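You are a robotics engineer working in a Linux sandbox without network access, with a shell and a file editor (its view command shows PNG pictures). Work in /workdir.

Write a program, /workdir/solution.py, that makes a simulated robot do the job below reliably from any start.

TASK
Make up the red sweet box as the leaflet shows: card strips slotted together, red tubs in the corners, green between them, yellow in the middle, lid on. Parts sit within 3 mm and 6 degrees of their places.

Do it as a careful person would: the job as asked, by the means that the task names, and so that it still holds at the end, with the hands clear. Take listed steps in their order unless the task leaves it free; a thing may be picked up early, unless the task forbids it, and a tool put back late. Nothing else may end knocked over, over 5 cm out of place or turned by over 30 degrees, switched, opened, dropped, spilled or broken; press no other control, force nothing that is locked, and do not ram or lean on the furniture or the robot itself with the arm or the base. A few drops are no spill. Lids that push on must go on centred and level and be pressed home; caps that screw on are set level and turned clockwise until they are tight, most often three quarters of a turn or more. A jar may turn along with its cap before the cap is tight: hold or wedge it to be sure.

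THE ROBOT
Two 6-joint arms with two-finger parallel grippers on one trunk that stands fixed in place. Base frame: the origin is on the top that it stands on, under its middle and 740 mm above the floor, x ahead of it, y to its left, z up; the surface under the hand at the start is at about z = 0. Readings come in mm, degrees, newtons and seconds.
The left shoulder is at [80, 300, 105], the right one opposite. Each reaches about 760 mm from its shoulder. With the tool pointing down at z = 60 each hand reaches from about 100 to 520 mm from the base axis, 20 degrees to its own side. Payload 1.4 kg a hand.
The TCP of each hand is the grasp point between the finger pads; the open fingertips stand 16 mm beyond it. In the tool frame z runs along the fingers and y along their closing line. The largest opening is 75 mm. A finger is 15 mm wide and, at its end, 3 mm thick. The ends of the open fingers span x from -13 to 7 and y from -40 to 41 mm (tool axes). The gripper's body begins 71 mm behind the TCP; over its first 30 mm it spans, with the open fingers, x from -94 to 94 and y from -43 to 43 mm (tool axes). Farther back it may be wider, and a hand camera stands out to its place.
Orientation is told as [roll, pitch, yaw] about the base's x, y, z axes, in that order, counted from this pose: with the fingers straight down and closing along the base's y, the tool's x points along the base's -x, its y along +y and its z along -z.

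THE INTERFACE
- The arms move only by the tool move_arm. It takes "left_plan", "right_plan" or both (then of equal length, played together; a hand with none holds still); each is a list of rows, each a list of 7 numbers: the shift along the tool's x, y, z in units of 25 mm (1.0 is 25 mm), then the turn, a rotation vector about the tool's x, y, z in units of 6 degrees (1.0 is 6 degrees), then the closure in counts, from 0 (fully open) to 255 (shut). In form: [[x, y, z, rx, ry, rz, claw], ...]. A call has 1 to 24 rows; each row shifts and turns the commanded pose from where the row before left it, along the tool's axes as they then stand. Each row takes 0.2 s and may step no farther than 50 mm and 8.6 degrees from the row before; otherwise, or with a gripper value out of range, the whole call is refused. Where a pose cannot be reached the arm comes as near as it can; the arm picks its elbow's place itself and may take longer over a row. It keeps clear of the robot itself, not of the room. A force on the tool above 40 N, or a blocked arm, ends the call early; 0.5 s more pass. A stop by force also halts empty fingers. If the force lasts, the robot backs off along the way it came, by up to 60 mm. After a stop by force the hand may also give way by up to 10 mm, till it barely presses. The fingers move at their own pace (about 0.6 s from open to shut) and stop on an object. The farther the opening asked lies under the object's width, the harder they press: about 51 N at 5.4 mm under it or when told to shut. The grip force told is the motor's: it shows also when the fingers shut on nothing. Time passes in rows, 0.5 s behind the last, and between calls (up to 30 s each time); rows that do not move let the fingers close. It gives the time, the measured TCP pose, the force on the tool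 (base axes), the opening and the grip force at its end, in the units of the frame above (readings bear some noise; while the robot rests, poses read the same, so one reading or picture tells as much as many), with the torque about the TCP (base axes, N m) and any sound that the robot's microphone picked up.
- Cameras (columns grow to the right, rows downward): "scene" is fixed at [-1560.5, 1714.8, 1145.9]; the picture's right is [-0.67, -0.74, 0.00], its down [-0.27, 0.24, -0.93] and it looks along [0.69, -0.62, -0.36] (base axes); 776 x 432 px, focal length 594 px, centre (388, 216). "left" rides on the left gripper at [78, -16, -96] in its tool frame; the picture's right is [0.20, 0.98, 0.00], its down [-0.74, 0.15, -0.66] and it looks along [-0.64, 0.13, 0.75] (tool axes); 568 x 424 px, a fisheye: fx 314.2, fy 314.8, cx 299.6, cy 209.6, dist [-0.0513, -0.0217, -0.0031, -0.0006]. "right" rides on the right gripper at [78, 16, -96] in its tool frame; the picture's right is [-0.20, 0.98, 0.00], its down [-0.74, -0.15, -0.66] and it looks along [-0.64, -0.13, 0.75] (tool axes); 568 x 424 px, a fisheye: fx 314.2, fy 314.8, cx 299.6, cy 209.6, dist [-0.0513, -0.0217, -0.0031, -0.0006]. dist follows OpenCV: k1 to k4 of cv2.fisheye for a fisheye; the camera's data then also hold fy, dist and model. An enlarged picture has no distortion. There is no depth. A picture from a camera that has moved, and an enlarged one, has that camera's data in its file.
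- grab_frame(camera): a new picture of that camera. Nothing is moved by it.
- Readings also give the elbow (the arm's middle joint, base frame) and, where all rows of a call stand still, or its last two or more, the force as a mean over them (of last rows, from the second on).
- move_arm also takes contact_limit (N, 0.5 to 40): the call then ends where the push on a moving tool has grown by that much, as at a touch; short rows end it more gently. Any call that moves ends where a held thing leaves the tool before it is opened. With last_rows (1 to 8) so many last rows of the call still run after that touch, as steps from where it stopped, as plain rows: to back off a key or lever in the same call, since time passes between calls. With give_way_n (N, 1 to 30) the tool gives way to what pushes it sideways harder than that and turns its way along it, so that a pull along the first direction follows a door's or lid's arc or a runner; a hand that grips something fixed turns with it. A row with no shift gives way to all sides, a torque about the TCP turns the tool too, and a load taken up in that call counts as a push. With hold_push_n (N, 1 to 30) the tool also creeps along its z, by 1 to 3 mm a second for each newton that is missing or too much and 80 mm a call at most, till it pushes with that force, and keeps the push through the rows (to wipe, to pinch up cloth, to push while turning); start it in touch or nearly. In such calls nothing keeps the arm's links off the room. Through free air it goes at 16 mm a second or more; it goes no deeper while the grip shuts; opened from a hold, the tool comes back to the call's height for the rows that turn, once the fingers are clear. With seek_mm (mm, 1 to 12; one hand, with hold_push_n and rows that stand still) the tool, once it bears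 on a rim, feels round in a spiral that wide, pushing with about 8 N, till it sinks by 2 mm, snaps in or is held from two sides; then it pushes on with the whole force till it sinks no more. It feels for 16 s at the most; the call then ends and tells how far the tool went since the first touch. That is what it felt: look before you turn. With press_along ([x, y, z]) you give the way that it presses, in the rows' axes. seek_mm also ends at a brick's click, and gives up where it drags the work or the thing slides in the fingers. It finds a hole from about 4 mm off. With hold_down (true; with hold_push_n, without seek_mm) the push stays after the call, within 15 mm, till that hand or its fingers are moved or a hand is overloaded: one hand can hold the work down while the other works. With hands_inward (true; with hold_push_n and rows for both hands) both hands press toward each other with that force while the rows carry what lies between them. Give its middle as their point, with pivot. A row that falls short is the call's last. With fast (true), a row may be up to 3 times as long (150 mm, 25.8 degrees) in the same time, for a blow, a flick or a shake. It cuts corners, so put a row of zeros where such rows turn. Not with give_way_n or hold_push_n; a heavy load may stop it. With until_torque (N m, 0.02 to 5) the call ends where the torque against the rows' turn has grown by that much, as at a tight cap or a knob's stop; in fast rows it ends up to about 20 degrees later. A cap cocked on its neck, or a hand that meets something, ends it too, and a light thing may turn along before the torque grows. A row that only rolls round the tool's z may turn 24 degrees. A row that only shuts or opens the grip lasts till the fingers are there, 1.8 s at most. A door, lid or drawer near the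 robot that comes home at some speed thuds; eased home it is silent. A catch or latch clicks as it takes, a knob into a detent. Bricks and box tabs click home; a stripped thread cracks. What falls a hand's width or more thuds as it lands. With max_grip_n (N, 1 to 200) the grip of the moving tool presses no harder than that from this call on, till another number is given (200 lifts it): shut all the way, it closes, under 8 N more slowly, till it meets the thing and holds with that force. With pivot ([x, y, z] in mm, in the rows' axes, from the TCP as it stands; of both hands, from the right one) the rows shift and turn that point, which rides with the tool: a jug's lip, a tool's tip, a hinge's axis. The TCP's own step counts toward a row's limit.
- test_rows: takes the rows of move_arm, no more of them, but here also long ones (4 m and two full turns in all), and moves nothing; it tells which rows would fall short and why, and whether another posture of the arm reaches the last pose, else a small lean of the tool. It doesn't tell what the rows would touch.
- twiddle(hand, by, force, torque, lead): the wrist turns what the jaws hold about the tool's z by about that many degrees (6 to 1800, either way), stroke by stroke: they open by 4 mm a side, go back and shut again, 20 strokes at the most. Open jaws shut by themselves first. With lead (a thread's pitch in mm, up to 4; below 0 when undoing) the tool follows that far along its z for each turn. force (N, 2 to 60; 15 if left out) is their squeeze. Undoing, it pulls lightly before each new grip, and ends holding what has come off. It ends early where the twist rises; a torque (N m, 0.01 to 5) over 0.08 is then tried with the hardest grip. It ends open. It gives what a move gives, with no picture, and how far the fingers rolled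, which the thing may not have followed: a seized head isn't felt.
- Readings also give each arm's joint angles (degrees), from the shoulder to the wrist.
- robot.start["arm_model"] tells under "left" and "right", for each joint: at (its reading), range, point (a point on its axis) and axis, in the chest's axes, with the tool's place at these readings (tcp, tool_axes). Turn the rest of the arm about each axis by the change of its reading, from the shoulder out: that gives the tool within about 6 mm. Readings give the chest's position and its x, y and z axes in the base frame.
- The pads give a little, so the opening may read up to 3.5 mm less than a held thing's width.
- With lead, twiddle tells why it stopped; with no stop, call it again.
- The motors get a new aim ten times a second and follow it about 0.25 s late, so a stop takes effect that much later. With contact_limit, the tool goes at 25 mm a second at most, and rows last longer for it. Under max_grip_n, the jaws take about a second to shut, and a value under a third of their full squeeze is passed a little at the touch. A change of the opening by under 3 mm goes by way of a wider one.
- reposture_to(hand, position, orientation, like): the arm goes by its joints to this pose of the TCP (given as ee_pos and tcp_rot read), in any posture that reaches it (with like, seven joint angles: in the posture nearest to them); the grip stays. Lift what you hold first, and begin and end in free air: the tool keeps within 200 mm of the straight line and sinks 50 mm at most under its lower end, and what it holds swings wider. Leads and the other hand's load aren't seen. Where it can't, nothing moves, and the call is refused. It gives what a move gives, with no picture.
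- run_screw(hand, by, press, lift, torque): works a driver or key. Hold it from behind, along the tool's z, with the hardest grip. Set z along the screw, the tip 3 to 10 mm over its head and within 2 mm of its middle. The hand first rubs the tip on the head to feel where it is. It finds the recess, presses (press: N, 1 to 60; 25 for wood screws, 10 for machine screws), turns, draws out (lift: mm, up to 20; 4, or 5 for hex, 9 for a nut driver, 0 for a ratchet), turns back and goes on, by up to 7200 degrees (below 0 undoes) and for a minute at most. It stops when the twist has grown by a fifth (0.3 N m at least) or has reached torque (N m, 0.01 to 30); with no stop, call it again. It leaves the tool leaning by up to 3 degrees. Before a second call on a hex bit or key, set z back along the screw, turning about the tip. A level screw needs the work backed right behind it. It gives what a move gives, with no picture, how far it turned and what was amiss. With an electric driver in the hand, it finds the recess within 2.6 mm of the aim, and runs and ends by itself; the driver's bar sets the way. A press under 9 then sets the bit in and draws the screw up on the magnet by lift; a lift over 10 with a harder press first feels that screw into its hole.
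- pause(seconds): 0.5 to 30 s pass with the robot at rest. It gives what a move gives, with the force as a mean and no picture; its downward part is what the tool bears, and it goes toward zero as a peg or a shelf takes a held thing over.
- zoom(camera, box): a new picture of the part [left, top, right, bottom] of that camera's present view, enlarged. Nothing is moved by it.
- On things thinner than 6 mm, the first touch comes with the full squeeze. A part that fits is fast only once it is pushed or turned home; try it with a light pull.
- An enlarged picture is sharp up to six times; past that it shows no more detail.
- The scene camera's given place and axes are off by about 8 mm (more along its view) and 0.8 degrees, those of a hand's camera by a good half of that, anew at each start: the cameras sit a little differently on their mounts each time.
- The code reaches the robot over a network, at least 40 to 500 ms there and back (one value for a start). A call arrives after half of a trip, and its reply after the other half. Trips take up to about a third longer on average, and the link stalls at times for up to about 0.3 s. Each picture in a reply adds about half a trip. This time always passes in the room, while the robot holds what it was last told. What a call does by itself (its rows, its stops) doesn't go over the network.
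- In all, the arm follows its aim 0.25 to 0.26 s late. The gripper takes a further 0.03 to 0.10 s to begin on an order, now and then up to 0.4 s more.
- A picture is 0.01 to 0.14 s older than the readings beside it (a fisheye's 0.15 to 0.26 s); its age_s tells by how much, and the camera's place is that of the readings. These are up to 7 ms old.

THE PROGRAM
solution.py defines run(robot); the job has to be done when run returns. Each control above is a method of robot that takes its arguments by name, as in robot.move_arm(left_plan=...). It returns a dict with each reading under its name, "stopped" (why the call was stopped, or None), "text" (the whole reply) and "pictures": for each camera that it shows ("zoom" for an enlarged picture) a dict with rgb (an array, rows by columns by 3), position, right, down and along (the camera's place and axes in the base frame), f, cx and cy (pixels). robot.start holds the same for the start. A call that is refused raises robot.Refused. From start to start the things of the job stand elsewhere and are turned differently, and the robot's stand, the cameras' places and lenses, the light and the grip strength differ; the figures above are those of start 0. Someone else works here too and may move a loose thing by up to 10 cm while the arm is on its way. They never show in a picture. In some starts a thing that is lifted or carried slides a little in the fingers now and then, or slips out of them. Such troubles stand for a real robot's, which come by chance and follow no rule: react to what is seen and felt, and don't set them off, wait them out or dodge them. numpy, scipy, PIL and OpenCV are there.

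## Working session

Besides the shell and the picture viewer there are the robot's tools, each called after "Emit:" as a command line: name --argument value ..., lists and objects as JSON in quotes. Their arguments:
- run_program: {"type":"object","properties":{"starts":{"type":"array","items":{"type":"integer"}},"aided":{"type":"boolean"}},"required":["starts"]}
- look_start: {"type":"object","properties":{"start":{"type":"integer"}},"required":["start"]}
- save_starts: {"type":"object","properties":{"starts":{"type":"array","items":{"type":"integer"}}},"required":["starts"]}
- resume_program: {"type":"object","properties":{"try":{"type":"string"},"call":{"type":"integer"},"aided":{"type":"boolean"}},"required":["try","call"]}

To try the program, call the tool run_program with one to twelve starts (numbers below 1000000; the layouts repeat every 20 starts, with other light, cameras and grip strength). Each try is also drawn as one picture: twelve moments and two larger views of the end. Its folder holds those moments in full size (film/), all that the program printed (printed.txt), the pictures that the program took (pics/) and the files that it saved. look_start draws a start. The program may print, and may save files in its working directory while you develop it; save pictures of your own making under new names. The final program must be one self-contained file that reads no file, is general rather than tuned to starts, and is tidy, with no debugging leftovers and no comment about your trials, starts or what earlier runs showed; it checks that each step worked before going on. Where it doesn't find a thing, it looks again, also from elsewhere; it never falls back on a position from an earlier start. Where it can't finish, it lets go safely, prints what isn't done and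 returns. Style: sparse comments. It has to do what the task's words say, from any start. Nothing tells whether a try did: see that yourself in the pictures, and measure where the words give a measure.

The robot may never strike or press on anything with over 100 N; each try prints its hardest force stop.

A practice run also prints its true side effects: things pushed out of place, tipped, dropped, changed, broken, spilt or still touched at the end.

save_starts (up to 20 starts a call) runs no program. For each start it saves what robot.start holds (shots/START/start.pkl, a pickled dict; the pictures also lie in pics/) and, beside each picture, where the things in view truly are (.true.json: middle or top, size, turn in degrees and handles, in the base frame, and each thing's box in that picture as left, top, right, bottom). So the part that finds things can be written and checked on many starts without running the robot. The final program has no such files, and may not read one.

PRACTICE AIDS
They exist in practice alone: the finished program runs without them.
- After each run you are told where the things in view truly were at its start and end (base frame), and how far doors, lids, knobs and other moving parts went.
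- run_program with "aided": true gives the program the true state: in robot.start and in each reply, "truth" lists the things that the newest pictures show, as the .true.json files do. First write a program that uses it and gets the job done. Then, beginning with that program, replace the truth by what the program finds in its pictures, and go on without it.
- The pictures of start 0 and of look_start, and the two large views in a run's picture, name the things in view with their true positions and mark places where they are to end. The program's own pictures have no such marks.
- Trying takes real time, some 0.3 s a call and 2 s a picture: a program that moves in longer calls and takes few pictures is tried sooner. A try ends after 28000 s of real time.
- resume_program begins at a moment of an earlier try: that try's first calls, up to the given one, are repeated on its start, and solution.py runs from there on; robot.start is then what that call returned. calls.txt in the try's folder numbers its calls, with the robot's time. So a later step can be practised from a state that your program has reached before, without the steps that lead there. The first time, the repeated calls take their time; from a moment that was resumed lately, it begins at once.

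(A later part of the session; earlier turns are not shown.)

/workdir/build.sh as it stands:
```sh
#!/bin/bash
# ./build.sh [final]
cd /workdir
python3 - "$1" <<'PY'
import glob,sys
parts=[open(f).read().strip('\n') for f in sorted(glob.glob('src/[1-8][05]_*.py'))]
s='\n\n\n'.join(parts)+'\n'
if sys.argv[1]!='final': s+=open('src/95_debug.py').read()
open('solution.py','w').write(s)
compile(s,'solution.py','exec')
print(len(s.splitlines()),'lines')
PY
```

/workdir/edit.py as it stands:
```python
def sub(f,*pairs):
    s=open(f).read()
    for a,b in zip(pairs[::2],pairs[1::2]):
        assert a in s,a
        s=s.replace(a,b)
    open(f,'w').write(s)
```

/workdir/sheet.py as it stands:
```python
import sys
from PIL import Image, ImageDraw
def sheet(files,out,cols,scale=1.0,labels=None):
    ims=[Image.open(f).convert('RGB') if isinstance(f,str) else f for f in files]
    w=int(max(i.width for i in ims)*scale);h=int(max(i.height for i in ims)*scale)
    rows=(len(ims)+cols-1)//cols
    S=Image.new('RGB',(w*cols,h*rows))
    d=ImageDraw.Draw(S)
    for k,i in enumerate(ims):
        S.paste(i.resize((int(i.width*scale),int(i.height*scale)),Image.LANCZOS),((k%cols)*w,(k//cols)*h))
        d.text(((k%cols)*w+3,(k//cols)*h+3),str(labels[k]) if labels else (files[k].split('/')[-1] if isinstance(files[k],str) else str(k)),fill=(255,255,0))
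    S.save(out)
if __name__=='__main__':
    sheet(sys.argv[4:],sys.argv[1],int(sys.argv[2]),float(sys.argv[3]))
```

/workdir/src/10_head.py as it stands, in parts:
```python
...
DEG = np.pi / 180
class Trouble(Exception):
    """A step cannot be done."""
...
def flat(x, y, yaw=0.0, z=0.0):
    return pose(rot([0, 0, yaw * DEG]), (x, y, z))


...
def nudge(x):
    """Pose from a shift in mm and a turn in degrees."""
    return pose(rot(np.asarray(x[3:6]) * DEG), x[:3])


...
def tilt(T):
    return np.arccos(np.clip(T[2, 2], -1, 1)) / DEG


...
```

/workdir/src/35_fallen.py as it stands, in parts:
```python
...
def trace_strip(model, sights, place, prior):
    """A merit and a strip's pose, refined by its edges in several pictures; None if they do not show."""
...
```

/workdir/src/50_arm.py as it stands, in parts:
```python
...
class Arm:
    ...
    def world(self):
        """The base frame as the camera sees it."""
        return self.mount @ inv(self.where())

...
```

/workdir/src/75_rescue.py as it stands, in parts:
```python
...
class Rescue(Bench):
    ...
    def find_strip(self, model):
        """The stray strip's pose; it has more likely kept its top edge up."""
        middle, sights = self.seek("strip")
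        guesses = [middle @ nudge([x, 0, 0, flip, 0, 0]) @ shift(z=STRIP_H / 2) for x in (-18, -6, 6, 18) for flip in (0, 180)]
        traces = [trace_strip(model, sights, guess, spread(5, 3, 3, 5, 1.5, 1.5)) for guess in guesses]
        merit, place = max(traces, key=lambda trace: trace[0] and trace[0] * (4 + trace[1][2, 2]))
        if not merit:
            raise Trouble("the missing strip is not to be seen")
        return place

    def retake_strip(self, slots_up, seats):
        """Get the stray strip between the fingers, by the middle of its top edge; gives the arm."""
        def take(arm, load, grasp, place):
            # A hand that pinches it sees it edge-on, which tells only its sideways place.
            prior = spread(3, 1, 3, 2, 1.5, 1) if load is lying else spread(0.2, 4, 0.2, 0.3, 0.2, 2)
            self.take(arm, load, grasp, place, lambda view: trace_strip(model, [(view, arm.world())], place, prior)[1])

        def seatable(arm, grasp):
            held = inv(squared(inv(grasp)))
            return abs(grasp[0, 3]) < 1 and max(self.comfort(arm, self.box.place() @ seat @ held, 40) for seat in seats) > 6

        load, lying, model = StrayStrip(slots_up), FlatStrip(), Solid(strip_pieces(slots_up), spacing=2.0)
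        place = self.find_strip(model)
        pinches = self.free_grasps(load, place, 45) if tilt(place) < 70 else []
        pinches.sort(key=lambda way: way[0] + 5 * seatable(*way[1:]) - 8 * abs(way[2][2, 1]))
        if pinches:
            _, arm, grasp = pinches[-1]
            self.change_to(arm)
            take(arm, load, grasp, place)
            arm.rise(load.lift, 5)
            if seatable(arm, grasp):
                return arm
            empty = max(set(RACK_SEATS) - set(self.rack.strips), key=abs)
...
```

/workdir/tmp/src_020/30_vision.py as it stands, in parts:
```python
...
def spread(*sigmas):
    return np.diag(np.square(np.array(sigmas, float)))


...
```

```bash
cd /workdir && cat src/10_head.py src/20_models.py src/30_vision.py src/40_kinematics.py
```

```text
"""Make up the sweet box: strips, tubs and lid, guided by the hand cameras."""
from collections import Counter, namedtuple
from contextlib import suppress

import cv2
import numpy as np
from scipy.linalg import block_diag
from scipy.ndimage import gaussian_filter, map_coordinates
from scipy.spatial import ConvexHull, distance
from scipy.spatial.transform import Rotation

# Part sizes in mm.
FLOOR, RIM, SHOULDER, PITCH = 6.0, 40.0, 22.0, 63.0
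STRIP_H, RACK_TOP, RACK_SEATS = 34.0, 42.0, (45.0, 15.0, -15.0, -45.0)
TUB_H, TUB_R, TUB_RING, TRAY_H = 54.0, 27.0, 21.13, 13.0
LID_H, LID_LINE, KNOB_TOP, KNOB_R = 44.0, 83.6, 72.0, 13.7
# Finger cross-sections in the tool frame: z, near x, far x, inner y, outer y.
FINGER = ((16, 7.5, -4.8, 0, 2.8), (-11, 7.6, -27.6, 0.72, 7.6), (-54, 8, -66, 3.5, 25.4))
DOWN = np.diag([-1.0, 1.0, -1.0])
DEG = np.pi / 180


class Trouble(Exception):
    """A step cannot be done."""


class Slipped(Trouble):
    """The load has left the fingers."""


# ---------------------------------------------------------------- geometry

def rot(vector):
    return cv2.Rodrigues(np.asarray(vector, float))[0]


def rotvec(R):
    return Rotation.from_matrix(R).as_rotvec()


def pose(R=None, p=(0, 0, 0)):
    T = np.eye(4)
    T[:3, 3] = p
    if R is not None:
        T[:3, :3] = R
    return T


def shift(x=0.0, y=0.0, z=0.0):
    return pose(p=(x, y, z))


def flat(x, y, yaw=0.0, z=0.0):
    return pose(rot([0, 0, yaw * DEG]), (x, y, z))


def inv(T):
    return pose(T[:3, :3].T, -T[:3, :3].T @ T[:3, 3])


def apply(T, points):
    return np.asarray(points, float) @ T[:3, :3].T + T[:3, 3]


def nudge(x):
    """Pose from a shift in mm and a turn in degrees."""
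    return pose(rot(np.asarray(x[3:6]) * DEG), x[:3])


def gap(A, B):
    """The nudge that takes A to B, in A's axes."""
    D = inv(A) @ B
    return np.r_[D[:3, 3], rotvec(D[:3, :3]) / DEG]


def heading(T):
    return np.arctan2(T[1, 0], T[0, 0]) / DEG


def wrap(angle, period=360):
    return (angle + period / 2) % period - period / 2


def tool(p, yaw=0.0, lean=0.0, roll=0.0):
    """Tool pose: the camera faces along yaw, and lean tips the fingers that way."""
    return pose(Rotation.from_euler("xyz", [roll, -lean, yaw], degrees=True).as_matrix() @ DOWN, p)


def tool_angles(T):
    roll, pitch, yaw = Rotation.from_matrix(T[:3, :3] @ DOWN).as_euler("xyz", degrees=True)
    return np.array([yaw, -pitch, roll])


def tilt(T):
    return np.arccos(np.clip(T[2, 2], -1, 1)) / DEG


def backed(T, way):
    """A tool pose drawn back upward, square to the closing line."""
    return shift(*way * unit(np.array([0, 0, 1]) - T[2, 1] * T[:3, 1])) @ T


def unit(v):
    return v / (np.linalg.norm(v, axis=-1, keepdims=True) + 1e-12)


def circle(radius, n, z=0.0):
    a = np.arange(n) * 2 * np.pi / n
    return np.c_[radius * np.cos(a), radius * np.sin(a), np.full(n, z)]


def block(xs, ys, zs):
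    return np.array([(x, y, z) for x in xs for y in ys for z in zs], float)


def blur(image, sigma):
    return cv2.GaussianBlur(image, (0, 0), sigma)


# ---------------------------------------------------------------- part models

class Solid:
    """Convex pieces, each with its tone on top and on the sides, seen by their edges."""
    ridge = False

    def __init__(self, pieces, channel="gold", spacing=4.0, backdrop=0.0):
        self.channel, self.backdrop = channel, backdrop
        self.tones = np.array([tone for _, tone in pieces], float)
        faces, points, tangents = [], [], []
        for corners, _ in pieces:
            planes = np.unique(ConvexHull(corners).equations.round(6) + 0.0, axis=0)
            faces.append(planes)
            on = np.abs(corners @ planes[:, :3].T + planes[:, 3]) < 1e-3
            for a, b in np.argwhere(np.tril(on @ on.T.astype(int) >= 2, -1)):
                edge = corners[b] - corners[a]
                n = int(np.linalg.norm(edge) / spacing)
                points += [corners[a] + edge * (k + 0.5) / n for k in range(n)]
                tangents += [unit(edge)] * n
        most = max(map(len, faces))
        self.planes = np.array([np.vstack([f, np.tile([0, 0, 0, -1], (most - len(f), 1))])
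                                for f in faces], np.float32)
        self.points, self.tangents = np.array(points), np.array(tangents)

    def cast(self, eye, through):
        """How far (1 is the given point) each ray gets, and the tone that it meets."""
        normals = self.planes[..., :3]
        rays = (through - eye).astype(np.float32)
        rate = (normals.reshape(-1, 3) @ rays.T).reshape(*normals.shape[:2], -1) + np.float32(1e-7)
        t = -(normals @ eye + self.planes[..., 3]).astype(np.float32)[..., None] / rate
        entries = np.where(rate < 0, t, -1e9)
        entry = entries.max(1)
        entry[(entry > np.where(rate > 0, t, 1e9).min(1)) | (entry < 0)] = np.inf
        piece, ray = entry.argmin(0), np.arange(len(rays))
        up = np.clip(normals[piece, entries[piece, :, ray].argmax(1), 2], 0, 1)
        tone = self.tones[piece, 0] * up + self.tones[piece, 1] * (1 - up)
        return entry[piece, ray], np.where(np.isfinite(entry[piece, ray]), tone, self.backdrop)

    def marks(self, eye):
        """Edge points in sight: place, direction, the way to the lighter side, contrast."""
        sight = self.points - eye
        across = np.cross(unit(sight), self.tangents)
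        keep = np.linalg.norm(across, axis=1) > 0.2
        keep &= self.cast(eye, self.points)[0] > 1 - 1.0 / np.linalg.norm(sight, axis=1)
        P, D, N = self.points[keep], self.tangents[keep], unit(across[keep])
        step = self.cast(eye, P + 0.4 * N)[1] - self.cast(eye, P - 0.4 * N)[1]
        keep = np.abs(step) > 0.3
        return P[keep], D[keep], (N * np.sign(step)[:, None])[keep], np.abs(step[keep])


class Line:
    """A thin printed line on a flat top."""
    ridge = True

    def __init__(self, points, tangents, channel):
        self.points, self.tangents, self.channel = points, tangents, channel

    def marks(self, eye):
        return self.points, self.tangents, np.cross(self.tangents, [0, 0, 1]), np.ones(len(self.points))


GOLD, DULL = (1.0, 0.6), (0.0, 0.0)


def strip_pieces(slots_up, place=np.eye(4)):
    """A strip along x, with the middle of its top edge at the origin."""
    outlines = [[(-29.45, 0), (-29.45, 30), (-26.95, 34), (26.95, 34), (29.45, 30), (29.45, 0)]]
    for s in (-1, 1):
        outlines.append([(s * x, z) for x, z in ((29.45, 0), (33.55, 0), (33.55, 17), (29.45, 17))])
        outlines.append([(s * x, z) for x, z in ((33.55, 0), (89.9, 0), (91.9, 4), (91.9, 30),
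                                                 (89.9, 34), (36.05, 34), (33.55, 30))])
    return [(apply(place, [(x, y, z - STRIP_H if slots_up else -z) for x, z in outline
                           for y in (-1.5, 1.5)]), GOLD) for outline in outlines]


def box_pieces():
    pieces = [(block((-93, 93), (-93, 93), (0, FLOOR)), DULL)]
    wall = ((92.8, 0), (104, 0), (104, 21.3), (92.8, 21.3))
    neck = ((92.8, 21.3), (98.2, 21.3), (98.2, 34.5), (95.2, RIM), (92.8, RIM))
    rib = ((1.85, FLOOR), (5.9, FLOOR), (5.9, 35), (4.9, 35), (1.85, 28.7))
    for side in range(4):
        turn = flat(0, 0, 90 * side)
        for outline, tone in ((wall, DULL), (neck, GOLD)):
            pieces.append((apply(turn, [(r, s * r, z) for r, z in outline for s in (-1, 1)]), tone))
        for y in (-PITCH / 2, PITCH / 2):
            for s in (-1, 1):
                corners = [(x, y + s * w, z) for w, z in rib for x in (87.8, 92.8)]
                pieces.append((apply(turn, corners), (0.8, 0.6)))
    return pieces


def rack_pieces(strips):
    """The rack with the strips that it holds, given as {seat: slots up}."""
    wood = (0.45, 0.25)
    pieces = [(block((-99.6, 99.6), (-61.8, 61.8), (0, 8)), wood)]
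    for x in (-66, 66):
        for y0, y1 in ((-58.5, -47), (-43, -17), (-13, 13), (17, 43), (47, 58.5)):
            pieces.append((block((x - 8, x + 8), (y0, y1), (8, 20)), wood))
    for seat, slots_up in strips.items():
        pieces += strip_pieces(slots_up, shift(y=seat, z=RACK_TOP))
    return pieces


def finger_hulls(opening, sections=FINGER):
    def corners(side, z, near, far, inner, outer):
        return [(x, side * (opening / 2 + y), z)
                for x, y in ((near, inner), (near, outer), (far, inner), (far, inner + 1))]
    return [np.array(corners(side, *low) + corners(side, *high), float)
            for side in (-1, 1) for low, high in zip(sections, sections[1:])]


def gripper_hulls(opening):
    return finger_hulls(opening, FINGER + ((-75, 9, -90, 2, 27),)) + [block((-94, -25), (-75, 75), (-140, -58))]


def hand_points(opening):
    """Points all over the fingers, the gripper's body and the camera."""
    sections, points = np.array(FINGER[::-1]), []
    for z in np.linspace(16, -54, 16):
        near, far, inner, outer = (np.interp(z, sections[:, 0], column) for column in sections.T[1:])
        outline = [*np.linspace((near, outer), (far, inner + 1), 5), (near, inner)]
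        points += [(x, side * (opening / 2 + y), z) for x, y in outline for side in (-1, 1)]
    return np.vstack([points, block(np.linspace(-94, 20, 7), np.linspace(-94, 94, 11), (-71, -100)),
                      block((45, 70, 94), (-35, -12, 12, 35), (-75, -110))])


def slabs(T, half_x, half_y, zs):
    """A block in short pieces, which follow the fisheye's bend."""
    xs, ys = (np.linspace(-half, half, int(half / 28) + 2) for half in (half_x, half_y))
    return [apply(T, block(x, y, zs)) for x in zip(xs, xs[1:]) for y in zip(ys, ys[1:])]


def tub_hull(top):
    return apply(top, np.vstack([circle(TUB_R, 16), circle(TUB_R, 16, -15), circle(TUB_R - 2, 16, -TUB_H)]))


def ring_model(colour, top=(0, 0, 0), n=64):
    return Line(circle(TUB_RING, n) + top, np.cross([0, 0, 1], circle(1, n)), colour + " ring")


def lid_hulls():
    """The opaque parts of the lid; short pieces follow the fisheye's bend."""
    walls = [apply(flat(0, 0, 90 * side), hull) for side in range(4) for y in range(-105, 105, 30)
             for hull in (block((80, 104), (y, y + 30), (LID_H - 3, LID_H)), block((98, 104), (y, y + 30), (0, LID_H)))]
    return walls + [np.vstack([circle(18, 12, LID_H), circle(14, 12, KNOB_TOP)])]


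def lid_model():
    along = np.linspace(-0.96, 0.96, 44) * LID_LINE
    turns = [flat(0, 0, 90 * side) for side in range(4)]
    points = np.vstack([apply(T, block([LID_LINE], along, [LID_H])) for T in turns])
    return Line(points, np.repeat([T[:3, 1] for T in turns], len(along), 0), "lid line")


# ---------------------------------------------------------------- vision

class View:
    """One picture of a hand camera; all poses here are in the camera's frame."""

    def __init__(self, picture, gains=None):
        rgb = picture["rgb"].astype(np.float32)
        self.dist = picture.get("dist")
        self.focal = np.array([picture["f"], picture.get("fy", picture["f"])])
        self.centre = np.array([picture["cx"], picture["cy"]]) - (0.5 if self.dist is None else 0)
        self.size = np.array(rgb.shape[1::-1])
        self.scale = float(np.clip(self.focal[0] / 600, 1, 2.5))
        high, low = rgb.max(2), rgb.min(2)
        grey = rgb[(low > 0.6 * high) & (high > 50) & (high < 245)]
        if gains is None:
            tint = np.median(grey, axis=0) if len(grey) > 2000 else np.ones(3)
            gains = (tint.mean() / tint).astype(np.float32)
        self.gains, self.rgb = gains, rgb * gains
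        lit = cv2.dilate((blur(high, 2) > 6).astype(np.uint8), np.ones((5, 5)))
        self.lens = cv2.erode(lit, np.ones((17, 17))) if self.dist is not None else np.ones_like(lit)
        self.channels = {}

    def project(self, points):
        xy, z = points[..., :2], points[..., 2:]
        if self.dist is None:
            return self.centre + self.focal * xy / np.maximum(z, 1e-3)
        r = np.linalg.norm(xy, axis=-1, keepdims=True) + 1e-9
        angle = np.arctan2(r, z)
        bend = 1 + sum(k * np.minimum(angle, 1.3) ** (2 * n + 2) for n, k in enumerate(self.dist))
        return self.centre + self.focal * xy * angle * bend / r

    def sample(self, image, pixels, outside=0.0, order=1):
        return map_coordinates(image, [pixels[..., 1], pixels[..., 0]], order=order, cval=outside)

    def clear_of(self, hulls):
        """Mask of the pixels that none of these convex bodies covers."""
        covered = np.zeros_like(self.lens)
        for corners in hulls:
            points = np.vstack([corners, ((corners[:, None] + corners[None]) / 2).reshape(-1, 3)])
            points = points[points[:, 2] > 5]
            if len(points) > 3:
                pixels = np.clip(self.project(points), -3000, 3000).round().astype(np.int32)
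                cv2.fillConvexPoly(covered, cv2.convexHull(pixels), 1)
        grow = 2 * int(3 * self.scale) + 1
        return self.lens & (1 - cv2.dilate(covered, np.ones((grow, grow))))

    def channel(self, name):
        if name not in self.channels:
            r, g, b = np.moveaxis(self.rgb, 2, 0)
            high = self.rgb.max(2)
            ramp = lambda value, start: np.clip((value / (high + 15) - start) / 0.15, 0, 1)
            recipes = {
                "gold": lambda: np.minimum(r, g) - b,
                "dark": lambda: -np.minimum(high, 140),
                "lid line": lambda: g - b,
                "red ring": lambda: g, "green ring": lambda: r, "yellow ring": lambda: -g,
                "red": lambda: ramp(r - 1.2 * g, 0.1) * np.clip((r - 60) / 30, 0, 1),
                "green": lambda: ramp(g - r, 0.15),
                "yellow": lambda: ramp(np.minimum(r, 1.2 * g) - b - 2 * np.maximum(g - r, 0), 0.33),
            }
            self.channels[name] = blur(recipes[name]().astype(np.float32), 0.7 * self.scale)
        return self.channels[name]

    def from_above(self, image, clear, world, corner, size, z, step):
        """The image laid onto the level plane at height z; rows run along y."""
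        x, y = np.meshgrid(corner[0] + step * np.arange(size[0]), corner[1] + step * np.arange(size[1]))
        pixels = self.project(apply(world, np.dstack([x, y, np.full(x.shape, z)]))).astype(np.float32)
        seen = cv2.remap(clear, pixels, None, cv2.INTER_NEAREST).astype(np.float32)
        return cv2.remap(image, pixels, None, cv2.INTER_LINEAR) * seen, seen


class Fit:
    """Models drawn onto a picture, from pose T with covariance prior (mm, degrees).

    Each layer is a model with the mask of where it may be looked for.
    """

    def __init__(self, view, layers, T, prior, reach):
        self.view, self.T = view, T
        self.share, self.count, self.info = 0.0, 0, np.zeros((6, 6))
        layers = [(model, np.where(clear > 0, view.channel(model.channel), np.nan)) for model, clear in layers]
        stiffness, eye = np.linalg.inv(prior), None
        radii = [max(reach * 0.68 ** k, 1.5) for k in range(int(np.log(max(reach, 1.5) / 1.5) / 0.385) + 3)]
        for radius in radii:
            if eye is None or np.linalg.norm(inv(self.T)[:3, 3] - eye) > 3:
                eye = inv(self.T)[:3, 3]
                marks = [model.marks(eye) for model, _ in layers]
            finds = [self.search(image, model.ridge, *mark, radius * view.scale)
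                     for (model, image), mark in zip(layers, marks)]
            points, pixels, normals, contrast, found = map(np.concatenate, zip(*finds))
            if found.sum() < 8:
                return
            for _ in range(3):
                miss = lambda P: ((view.project(apply(P, points)) - pixels) * normals).sum(1) / view.scale
                error = miss(self.T)
                J = np.stack([(miss(self.T @ step) - error) / 0.01 for step in NUDGES], 1)
                noise = max(radius / 3, 0.5)
                weight = found * np.minimum(contrast / 0.6, 1) ** 2 / (noise ** 2 + error ** 2) / 2
                self.info = J.T @ (J * weight[:, None])
                pull = J.T @ (weight * error) + stiffness @ gap(T, self.T)
                self.T = self.T @ nudge(-np.linalg.solve(self.info + stiffness, pull))
        strong = contrast > 0.42
        self.points, self.hit = points[strong], (found & (np.abs(error) < 1.0))[strong]
        self.count = int(self.hit.sum())
        self.share = self.count / max(len(self.hit), 1)

    def search(self, image, ridge, points, tangents, lighter, contrast, radius):
        """For each mark in sight, the best edge or line across it."""
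        view = self.view
        pixels = view.project(apply(self.T, points))
        keep = np.isfinite(view.sample(image, pixels, np.nan))
        points, tangents, lighter, pixels = points[keep], tangents[keep], lighter[keep], pixels[keep]
        along = unit(view.project(apply(self.T, points + 0.1 * tangents)) - pixels)
        normals = along[:, ::-1] * [-1, 1]
        normals *= np.sign(((view.project(apply(self.T, points + 0.1 * lighter)) - pixels) * normals)
                           .sum(1, keepdims=True))
        step, half = 0.5 * view.scale, 5 if ridge else 2
        n = int(radius / step) + 1
        offsets = np.arange(-n - half, n + half + 1) * step
        line = pixels[:, None] + offsets[:, None] * normals[:, None]
        values = np.mean([view.sample(image, line + k * view.scale * along[:, None], np.nan)
                          for k in (-1, 0, 1)], axis=0)
        before, after = values[:, :-2 * half], values[:, 2 * half:]
        if ridge:
            response = values[:, half:-half] - (before + after) / 2
            gate = values[:, half:-half] - np.maximum(before, after)
        else:
            response = gate = after - before
        seen = np.isfinite(response[:, n])
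        response, offsets = np.nan_to_num(response), offsets[half:-half]
        middle = response[:, 1:-1]
        peaks = (middle >= response[:, :-2]) & (middle > response[:, 2:]) & (np.nan_to_num(gate[:, 1:-1]) > 7)
        merit = peaks * np.minimum(middle, 60) * np.exp(-0.5 * (offsets[1:-1] / radius) ** 2)
        best, row = merit.argmax(1) + 1, np.arange(len(points))
        a, b, c = (response[row, best + k] for k in (-1, 0, 1))
        at = offsets[best] + step * np.clip(0.5 * (a - c) / np.minimum(a - 2 * b + c, -1e-6), -1, 1)
        result = points, pixels + at[:, None] * normals, normals, contrast[keep], merit.max(1) > 0
        return [part[seen] for part in result]

    def good(self, share=0.7, count=60):
        return self.share >= share and self.count >= count

    def merit(self):
        return self.count * self.share ** 2


NUDGES = [nudge(0.01 * axis) for axis in np.eye(6)]


def spread(*sigmas):
    return np.diag(np.square(np.array(sigmas, float)))


def peaks_of(score, count, apart):
    """The highest separate peaks of a map, as (score, column, row)."""
    score, found = score.copy(), []
    for _ in range(count):
        _, best, _, (column, row) = cv2.minMaxLoc(score)
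        found.append((best, column, row))
        cv2.circle(score, (column, row), apart, float(score.min()), -1)
    return found


TABLE_CORNER, TABLE_SIZE = np.array([20.0, -850.0]), np.array([660, 1450])


def level_guesses(view, clear, world, colour, z, pattern, yaws, count=3):
    """Places (x, y, yaw) on the table where a colour follows pattern(x, y), best first."""
    step = 4.0
    image, seen = view.from_above(blur(view.channel(colour), 1.5), clear, world, TABLE_CORNER,
                                  (TABLE_SIZE / step).astype(int), z, step)
    image = blur(image - 0.25 * seen, 1.0)
    x, y = np.meshgrid(*[np.arange(-42, 43) * step] * 2)
    scores = []
    for yaw in yaws:
        c, s = np.cos(yaw * DEG), np.sin(yaw * DEG)
        kernel = pattern(c * x + s * y, c * y - s * x).astype(np.float32)
        scores.append(cv2.filter2D(image, -1, kernel / np.maximum(kernel, 0).sum(),
                                   borderType=cv2.BORDER_CONSTANT))
    which = np.argmax(scores, axis=0)
    return [(*(TABLE_CORNER + step * np.array([column, row])), yaws[which[row, column]])
            for score, column, row in peaks_of(np.max(scores, axis=0), count, 5) if score > 0.08]


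def band(r, low, high):
    return (r >= low) & (r <= high)


def box_pattern(x, y):
    r = np.maximum(np.abs(x), np.abs(y))
    return band(r, 88, 102) - 0.4 * band(r, 62, 78) - 0.25 * band(r, 112, 124)


def cross_pattern(x, y):
    """The green tubs of the filled box."""
    x, y = np.abs(x), np.abs(y)
    arms = np.hypot(np.maximum(x, y) - PITCH, np.minimum(x, y)) < TUB_R
    return arms - 0.2 * (~arms & (np.maximum(x, y) < 95))


def lid_pattern(x, y):
    r = np.maximum(np.abs(x), np.abs(y))
    return band(r, 82, 104) - 0.3 * band(r, 25, 65) - 0.2 * band(r, 118, 134)


def rack_pattern(seats):
    def pattern(x, y):
        off = np.min([np.abs(y - seat) for seat in seats], axis=0)
        inside = (np.abs(x) < 92) & (off < 7)
        around = ((np.abs(x) > 102) | (off > 25)) & (np.abs(x) < 125) & (off < 45)
        return inside - 0.7 * around * inside.sum() / around.sum()
    return pattern


def ring_fit(view, colour, T, prior, reach):
    """A tub's top, found by its printed ring; None if that does not show."""
    fit = Fit(view, [(RINGS[colour], view.hand)], T, prior, reach)
    return fit if fit.good(0.6, 22) else None


def tint(view, colour, fit):
    """How well the cap around a ring has this colour, from 0 to 1."""
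    return view.sample(view.channel(colour), view.project(apply(fit.T, fit.points[fit.hit] * 1.13))).mean()


def find_tubs(view, world):
    """The upright tubs in a picture, as (colour, fit); world is the base frame's pose."""
    step, z, clear, tubs = 1.5, 59.0, view.hand, []
    eye = inv(world)[:3, 3]
    corner, size = eye[:2] - 330, (440, 440)
    r = np.hypot(*np.meshgrid(*[np.arange(-20, 21) * step] * 2))
    disc, ring = band(r, 0, 26).astype(np.float32), np.exp(-0.5 * ((r - TUB_RING) / 1.5) ** 2).astype(np.float32)
    for colour in RINGS:
        lines = view.from_above(view.channel(colour + " ring"), clear, world, corner, size, z, step)[0]
        lines = np.clip((lines - cv2.morphologyEx(lines, cv2.MORPH_OPEN, np.ones((5, 5)))) / 25, 0, 1)
        fill = view.from_above(view.channel(colour), clear, world, corner, size, z, step)[0]
        score = cv2.filter2D(lines, -1, ring / ring.sum()) * cv2.filter2D(fill, -1, disc / disc.sum())
        for value, column, row in peaks_of(score, 7, 16):
            if value > 0.02:
                T = world @ shift(*(corner + step * np.array([column, row])), z)
                fit = ring_fit(view, colour, T, spread(8, 8, 8, 1.5, 1.5, 0.1), 6)
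                if fit and tint(view, colour, fit) > 0.35:
                    if all(np.linalg.norm(fit.T[:3, 3] - other.T[:3, 3]) > 30 for _, other in tubs):
                        tubs.append((colour, fit))
    return tubs


def fit_fingers(view, opening, T):
    """The tool's true pose, from the outline of the fingers."""
    model = Solid([(hull, (1, 1)) for hull in finger_hulls(opening)], "dark", 2.0)
    keep = model.points[:, 2] > -48
    model.points, model.tangents = model.points[keep], model.tangents[keep]
    points, _, inward, _ = model.marks(inv(T)[:3, 3])
    image = blur(view.channel("dark"), 1.5)
    offsets = block(*[np.arange(-14, 15, 2.0)] * 2, np.arange(-21, 22, 3.0))
    tone = lambda side: view.sample(image, view.project(apply(T, points + side * inward) + offsets[:, None]), -140)
    inner = tone(1.2)
    score = np.minimum(inner - tone(-1.2), 25).mean(1) - 0.3 * inner.std(1)
    fits = [Fit(view, [(model, view.lens)], shift(*offset) @ T, spread(8, 8, 8, 0.4, 0.4, 0.4), 5)
            for offset in offsets[np.argsort(-score)[:3]]]
    return max(fits, key=Fit.merit)


LID = lid_model()
RINGS = {colour: ring_model(colour) for colour in ("red", "green", "yellow")}


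def slot_dip(view, strip):
    """How much darker a strip's top edge is at the slots; negative where it does not show."""
    dips = []
    for side in (-1, 1):
        pixels = view.project(apply(strip, block(side * np.arange(16, 48, 0.5), (-0.7, 0, 0.7), [0])))
        gold = view.sample(view.channel("gold"), pixels).reshape(-1, 3).max(1)
        beside = min(np.median(gold[:16]), np.median(gold[-16:]))
        if view.sample(view.hand, pixels, order=0).all() and beside > 40:
            dips.append(max(1 - gold[20:44].min() / beside, 0))
    return max(dips, default=-1)
# ---------------------------------------------------------------- kinematics

def angle_about(axis, u, v):
    return np.arctan2(axis @ np.cross(u, v), u @ v - (axis @ u) * (axis @ v)) / DEG


class Chain:
    """An arm's joints (degrees): a swivel, three parallel hinges and a crossed wrist pair."""

    def __init__(self, start, hand):
        model = start["arm_model"][hand]
        real = np.linalg.norm(model["axis"], axis=1) > 0.5
        chest = pose(np.array(start["chest axes"]).T, start["chest position"])
        self.at, self.range = np.array(model["at"])[real], np.array(model["range"])[real]
        self.points = apply(chest, np.array(model["point"])[real])
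        self.axes = unit(np.array(model["axis"])[real] @ chest[:3, :3].T)
        u, _, v = np.linalg.svd(np.array(model["tool_axes"]).T)
        self.home = chest @ pose(u @ v, model["tcp"])
        self.wrist = self.points[5] + self.axes[5] * ((self.points[4] - self.points[5]) @ self.axes[5])

    def turn(self, joint, angle):
        R = rot(self.axes[joint] * angle * DEG)
        return pose(R, self.points[joint] - R @ self.points[joint])

    def forward(self, q):
        T = self.home
        for joint in range(5, -1, -1):
            T = self.turn(joint, q[joint] - self.at[joint]) @ T
        return T

    def inverse(self, T):
        """Joint angles for a pose; the elbow comes out negative where it is too far away."""
        a, p = self.axes, self.points
        moved = T @ inv(self.home)
        swivel = angle_about(a[0], self.wrist - p[0], apply(moved, self.wrist) - p[0])
        moved = self.turn(0, -swivel) @ moved
        last = moved[:3, :3] @ a[5]
        tilt = np.sign(a[1] @ np.cross(a[4], a[5])) * (np.arcsin(a[1] @ last) - np.arcsin(a[1] @ a[5])) / DEG
        pitch = angle_about(a[1], self.turn(4, tilt)[:3, :3] @ a[5], last)
        R = rot(a[1] * pitch * DEG)
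        reach = apply(moved, self.wrist) + R @ (p[3] - self.wrist) - p[1]
        upper, fore = p[2] - p[1], p[3] - p[2]
        cosine = (reach @ reach - upper @ upper - fore @ fore) / 2 / np.sqrt((upper @ upper) * (fore @ fore))
        bend = np.arccos(max(cosine, -1)) / DEG if cosine < 1 else 100 * (1 - cosine)
        elbow = bend - angle_about(a[1], upper, fore)
        shoulder = angle_about(a[1], apply(self.turn(2, elbow), p[3]) - p[1], reach)
        roll = angle_about(a[5], a[4], (R @ self.turn(4, tilt)[:3, :3]).T @ moved[:3, :3] @ a[4])
        return self.at + [swivel, shoulder, elbow, pitch - shoulder - elbow, tilt, roll]

    def room(self, q):
        """Degrees left to the nearest joint limit; a stretched elbow counts as one."""
        left = np.minimum(q - self.range[:, 0], self.range[:, 1] - q)
        return min(left.min(), (q[2] - 12) / 3)
```

```bash
cd /workdir && cat x_strips.py; cat sm.sh; cat edit.py; cat dev.py; cat pv.py; grep -n "TROUBLE\|FOUND\|TAKE\|GRASPS" runs/023_start4/trace.txt | head -40
```

```text
j = Job(D['robot']); j.prepare()
for s in STRIPS: j.persist(j.insert_strip, *s)
j.leave()
#!/bin/bash
# short digest of runs
for r in "$@"; do echo "== $r"; grep -h "CHECK\|TROUBLE\|STOP\|NOT\|SLID\|MOVED\|SOUND\|END\|FOUND\|STAND\|GRASPS" $r/trace.txt | awk '(!/CHECK \(/ || /False/) && !/CHECK strip/ && !/say\(/' | cut -c1-150 | head -${N:-14}
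python3 - $r <<'P'
import sys,re,numpy as np
t=open(sys.argv[1]+'/trace.txt').read()
m=[np.hypot(*map(float,x.split()[:2])) for x in re.findall(r'CHECK \(.*?\) \[(.*?)\]',t)]
s=[list(map(float,x.split())) for x in re.findall(r'CHECK strip \S+ \[(.*?)\]',t)]
print('tub misses',np.round(m,1).tolist(),'strip z',[x[2] for x in s],'takes',' '.join(a[0]+b for a,b in re.findall(r'TAKE .*?(left|right) at.*?tool \[\s*\S+\s+-?(\d+)',t)))
P
done
def sub(f,*pairs):
    s=open(f).read()
    for a,b in zip(pairs[::2],pairs[1::2]):
        assert a in s,a
        s=s.replace(a,b)
    open(f,'w').write(s)
import glob,pickle,time
from PIL import Image
from sheet import sheet
for _f in sorted(glob.glob('/workdir/src/[1-8][05]_*.py')): exec(compile(open(_f).read(),_f,'exec'))
np.set_printoptions(precision=2,suppress=True,linewidth=170)
def campose(p):
    u,_,v=np.linalg.svd(np.array([p['right'],p['down'],p['along']]).T); return pose(u@v,p['position'])
def rpose(r,h):
    a=r[h+'_tcp_rot']; return tool(r[h+'_ee_pos'],a[2],-a[1],a[0])
def show(view,fits,scale=1.0,raw=None):
    im=cv2.resize(np.clip(view.rgb,0,255).astype(np.uint8),None,fx=scale,fy=scale,interpolation=cv2.INTER_CUBIC)
    for f in fits:
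        if f is None or not hasattr(f,'points'): continue
        for u,h in zip(view.project(apply(f.T,f.points)),f.hit):
            cv2.circle(im,tuple(int(round(x)) for x in (u+.5)*scale-.5),1,(0,255,255) if h else (255,0,255),-1)
    return Image.fromarray(im)
_logs={}
def entry(run,n):
    if run not in _logs: _logs.clear(); _logs[run]={e['n']:e for e in pickle.load(open(f'/workdir/runs/{run}/log.pkl','rb'))}
    e=_logs[run][n]; v=View(e['pic'],e['gains'])
    v.hand=v.clear_of([apply(e['mount'],h) for h in gripper_hulls(e['opening'])])
    return e,v,e['mount']@inv(e['where'])
def boxof(e):
    box=Box(Filter()); box.strips=e['strips']
    for c,(k,top) in e['tubs'].items(): box.tubs[c]=Tub(k,top); box.tubs[c].measured=bool(np.any(top!=cell_top(c)[:3,3]))
    box.rebuild(); return box
# python3 pv.py cols scale run:n ...   -> tmp/a.jpg
import sys,pickle,numpy as np,cv2
from PIL import Image
cols,sc=int(sys.argv[1]),float(sys.argv[2]); ims=[]; cache={}
for a in sys.argv[3:]:
    if ':' in a: r,n=a.split(':')
    else: n=a
    if r not in cache: cache={r:{e['n']:e for e in pickle.load(open(f'runs/{r}/log.pkl','rb'))}}
    im=np.array(cache[r][int(n)]['pic']['rgb'])[:424,:568].astype(np.uint8).copy()
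    im=cv2.resize(im,None,fx=sc,fy=sc,interpolation=cv2.INTER_AREA if sc<1 else cv2.INTER_CUBIC)
    cv2.putText(im,r[4:]+':'+n,(3,14),0,.45,(255,255,0),1); ims.append(im)
while len(ims)%cols: ims.append(ims[0]*0)
Image.fromarray(np.vstack([np.hstack(ims[i:i+cols]) for i in range(0,len(ims),cols)])).save('tmp/a.jpg',quality=90)
22:[ 67 p21 ] TAKE strip right at [ 374.7 -150.6   42. ] tool [ 0.1 10.   0. ]
30:[ 77 p24 ] TROUBLE the strip has slipped from the fingers
33:[ 90 p28 ] FOUND strip [ 371.6 -151.5   25. ] tilt 2 truth [([370.0, -150.0, 25.0], 0.0, 0)]
34:[ 90 p28 ] GRASPS StrayStrip 62 16.1
35:[ 90 p28 ] TAKE strip right at [ 373.9 -151.8   43. ] tool [-2.  20.   5.3]
38:[ 98 p30 ] TROUBLE the strip is not where it was
41:[111 p34 ] FOUND strip [ 372.7 -151.6   24.1] tilt 179 truth [([370.0, -150.0, 25.0], 0.0, 0)]
42:[111 p34 ] GRASPS StrayStrip 70 15.9
43:[111 p34 ] TAKE strip right at [ 377.2 -152.5   42.6] tool [-1.4  9.8  6.8]
45:[115 p35 ] TROUBLE the strip is not where it was
48:[128 p39 ] FOUND strip [ 371.5 -152.    25.7] tilt 178 truth [([370.0, -150.0, 25.0], 0.0, 0)]
49:[128 p39 ] GRASPS StrayStrip 79 16.0
50:[128 p39 ] TAKE strip right at [ 366.8 -151.7   45.1] tool [-2.2 21.4  6. ]
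53:[136 p41 ] TROUBLE the strip is not where it was
56:[149 p45 ] FOUND strip [ 373.6 -153.2   26.5] tilt 1 truth [([370.0, -150.0, 25.0], 0.0, 0), ([370.0, -180.0, 25.0], 0.0, 0)]
57:[149 p45 ] GRASPS StrayStrip 72 16.0
58:[149 p45 ] TAKE strip right at [ 373.2 -152.8   42.5] tool [ 0.7 -9.8  6. ]
61:[157 p47 ] TROUBLE the strip is not where it was
64:[170 p51 ] FOUND strip [ 373.6 -151.1   23.8] tilt 2 truth [([370.0, -150.0, 25.0], 0.0, 0)]
65:[170 p51 ] GRASPS StrayStrip 81 16.0
66:[170 p51 ] TAKE strip right at [ 366.2 -151.1   45.8] tool [-2.4 21.   6.7]
69:[178 p53 ] TROUBLE the strip is not where it was
98:    say('TAKE', load.name, arm.hand, 'at', place[:3, 3], 'tool', tool_angles(place @ grasp)); return old(self, arm, load, grasp, place, *a, **k)
```

```bash
cd /workdir && python3 - <<'E'
from edit import sub
sub('src/75_rescue.py',
'''            raise Trouble("the missing strip is not to be seen")
        return place
''','''            raise Trouble("the missing strip is not to be seen")
        if tilt(place) < 10:
            place = place @ nudge([0, 0, 0, -np.arcsin(place[2, 1]) / DEG, 0, 0])
        return place
''',
'''        def take(arm, load, grasp, place):
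            # A hand that pinches it sees it edge-on, which tells only its sideways place.
            prior = spread(3, 1, 3, 2, 1.5, 1) if load is lying else spread(0.2, 4, 0.2, 0.3, 0.2, 2)
            self.take(arm, load, grasp, place, lambda view: trace_strip(model, [(view, arm.world())], place, prior)[1])
''','''        def take(arm, load, grasp, place):
            def locate(view):
                if load is lying:
                    return trace_strip(model, [(view, arm.world())], place, spread(3, 1, 3, 2, 1.5, 1))[1]
                # A hand that pinches it sees it edge-on, which tells its sideways place at most.
                merit, now = trace_strip(model, [(view, arm.world())], place, spread(0.2, 4, 0.2, 0.3, 0.2, 2))
                return now if merit else place

            self.take(arm, load, grasp, place, locate)
''',
'''pinches.sort(key=lambda way: way[0] + 5 * seatable(*way[1:]) - 8 * abs(way[2][2, 1]))''',
'''pinches.sort(key=lambda way: way[0] + 5 * seatable(*way[1:]) - 8 * abs(way[2][2, 1]) - 3 * abs(way[2][2, 0]))''')
E
python3 - <<'E'
import sys; sys.path.insert(0,'/workdir')
from dev import *
P=flat(1,2,30)@nudge([0,0,0,6,2,0])
print(P@nudge([0,0,0,-np.arcsin(P[2,1])/DEG,0,0]))
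E
echo '{"tub":0.4,"lid":1,"rest":true,"seed":1,"rows":[4,28]}' > mode.json; ./build.sh
```

```text
[[ 0.86 -0.5   0.03  1.  ]
 [ 0.5   0.87  0.02  2.  ]
 [-0.03  0.    1.    0.  ]
 [ 0.    0.    0.    1.  ]]
2166 lines
```

Emit:
run_program --starts '[14,3]' --aided true

```text
start 14: the program ran to its end; ended at 859 s after 527 calls; force stops 0; side effects: none; picture: runs/024_start14/film.png
truly, at the start (base frame, mm): red sweet box middle [220.0, -140.0, 20.0], turned -89.0 degrees; slotted card strip middle [243.0, -303.0, 25.0], turned 14.0 degrees; slotted card strip middle [250.0, -332.0, 25.0], turned 14.0 degrees; slotted card strip middle [257.0, -361.0, 25.0], turned 14.0 degrees; slotted card strip middle [265.0, -390.0, 25.0], turned 14.0 degrees; pistachio tub middle [186.0, 212.0, 35.0], turned -117.0 degrees; red date tub middle [183.0, 128.0, 35.0], turned -70.0 degrees; red date tub middle [180.0, 44.0, 35.0], turned -73.0 degrees; kumquat tub middle [270.0, 209.0, 35.0], turned -76.0 degrees; pistachio tub middle [267.0, 125.0, 35.0], turned -79.0 degrees; red date tub middle [264.0, 41.0, 35.0], turned -82.0 degrees; pistachio tub middle [352.0, 221.0, 35.0], turned 11.0 degrees; pistachio tub middle [351.0, 122.0, 35.0], turned -88.0 degrees; red date tub middle [348.0, 38.0, 35.0], turned -91.0 degrees; sweet box lid middle [340.0, -604.0, 36.0], turned -60.0 degrees; sweet set leaflet middle [519.0, -146.0, 133.0], turned -91.0 degrees
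truly, at the end (base frame, mm): red sweet box middle [220.0, -140.0, 20.0], turned -89.0 degrees; slotted card strip middle [219.0, -108.0, 23.0], turned 1.0 degrees; slotted card strip middle [221.0, -171.0, 23.0], turned 1.0 degrees; slotted card strip middle [252.0, -140.0, 23.0], turned 91.0 degrees; slotted card strip middle [189.0, -141.0, 23.0], turned 91.0 degrees; pistachio tub middle [186.0, 212.0, 35.0], turned -117.0 degrees; red date tub middle [183.0, 128.0, 35.0], turned -70.0 degrees; red date tub middle [180.0, 44.0, 35.0], turned -73.0 degrees; pistachio tub middle [221.0, -202.0, 33.0], turned -46.0 degrees; red date tub middle [264.0, 43.0, 35.0], turned -82.0 degrees; pistachio tub middle [159.0, -141.0, 33.0], turned 11.0 degrees; pistachio tub middle [266.0, -14.0, 37.0], turned -77.0 degrees; red date tub middle [348.0, 38.0, 35.0], turned -91.0 degrees; sweet box lid middle [340.0, -604.0, 36.0], turned -60.0 degrees; strip rack middle [254.0, -347.0, 10.0], turned -76.0 degrees; white tub tray middle [267.0, 125.0, 7.0], turned -92.0 degrees
[268 p63 ] STOP EMULATED: the held thing left the tool []
[268 p63 ] TROUBLE the green tub has slipped from the fingers
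[342 p80 ] STOP EMULATED: the held thing left the tool []
[342 p80 ] TROUBLE the green tub has slipped from the fingers
[436 p108] TROUBLE there is no room to stand the tub up
[467 p114] TROUBLE the green tub is not where it was
[486 p120] TROUBLE the green tub is not where it was
[505 p126] TROUBLE the green tub is not where it was
[524 p132] TROUBLE the green tub is not where it was
Not done: 6 tubs, 1 lid not in place, because the green tub is not where it was.

start 3: the program ran to its end; ended at 1441 s after 782 calls; force stops 0; side effects: none; picture: runs/024_start3/film.png
truly, at the start (base frame, mm): red sweet box middle [395.0, -85.0, 20.0], turned -87.0 degrees; slotted card strip middle [402.0, -268.0, 25.0], turned 0.0 degrees; slotted card strip middle [401.0, -298.0, 25.0], turned 0.0 degrees; slotted card strip middle [401.0, -328.0, 25.0], turned 0.0 degrees; slotted card strip middle [401.0, -358.0, 25.0], turned 0.0 degrees; pistachio tub middle [291.0, 264.0, 35.0], turned -115.0 degrees; red date tub middle [291.0, 180.0, 35.0], turned -68.0 degrees; red date tub middle [291.0, 96.0, 35.0], turned -71.0 degrees; kumquat tub middle [375.0, 264.0, 35.0], turned -74.0 degrees; pistachio tub middle [375.0, 180.0, 35.0], turned -77.0 degrees; red date tub middle [375.0, 96.0, 35.0], turned -80.0 degrees; pistachio tub middle [458.0, 277.0, 35.0], turned -20.0 degrees; pistachio tub middle [461.0, 171.0, 35.0], turned 15.0 degrees; red date tub middle [459.0, 96.0, 35.0], turned -89.0 degrees; sweet box lid middle [438.0, -533.0, 36.0], turned -73.0 degrees; strip rack middle [401.0, -313.0, 10.0], turned -90.0 degrees
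truly, at the end (base frame, mm): red sweet box middle [395.0, -85.0, 20.0], turned -87.0 degrees; slotted card strip middle [393.0, -54.0, 23.0], turned 3.0 degrees; slotted card strip middle [397.0, -117.0, 23.0], turned 3.0 degrees; slotted card strip middle [426.0, -84.0, 23.0], turned 93.0 degrees; slotted card strip middle [364.0, -88.0, 23.0], turned 93.0 degrees; pistachio tub middle [393.0, -22.0, 33.0], turned -138.0 degrees; red date tub middle [291.0, 180.0, 35.0], turned -68.0 degrees; red date tub middle [335.0, -151.0, 33.0], turned -81.0 degrees; kumquat tub middle [396.0, -86.0, 33.0], turned -129.0 degrees; pistachio tub middle [458.0, -82.0, 33.0], turned -76.0 degrees; red date tub middle [376.0, 77.0, 38.0], turned -80.0 degrees; pistachio tub middle [333.0, -89.0, 33.0], turned -52.0 degrees; pistachio tub middle [398.0, -148.0, 33.0], turned 6.0 degrees; red date tub middle [459.0, 96.0, 35.0], turned -89.0 degrees; sweet box lid middle [438.0, -533.0, 36.0], turned -73.0 degrees; strip rack middle [401.0, -313.0, 10.0], turned -90.0 degrees
[294 p68 ] STOP EMULATED: the held thing left the tool []
[294 p68 ] TROUBLE the green tub has slipped from the fingers
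[440 p93 ] STOP EMULATED: the held thing left the tool []
[440 p93 ] TROUBLE the green tub has slipped from the fingers
[585 p121] STOP EMULATED: the held thing left the tool []
[585 p121] TROUBLE the red tub has slipped from the fingers
[656 p134] TROUBLE the red tub is not where it was
[680 p139] TROUBLE the red tub is not where it was
[707 p144] TROUBLE the red tub is not where it was
[731 p149] TROUBLE the red tub is not where it was
[754 p154] TROUBLE the red tub is not where it was
[779 p159] TROUBLE the red tub is not where it was
Not done: 3 tubs, 1 lid not in place, because the red tub is not where it was.
```

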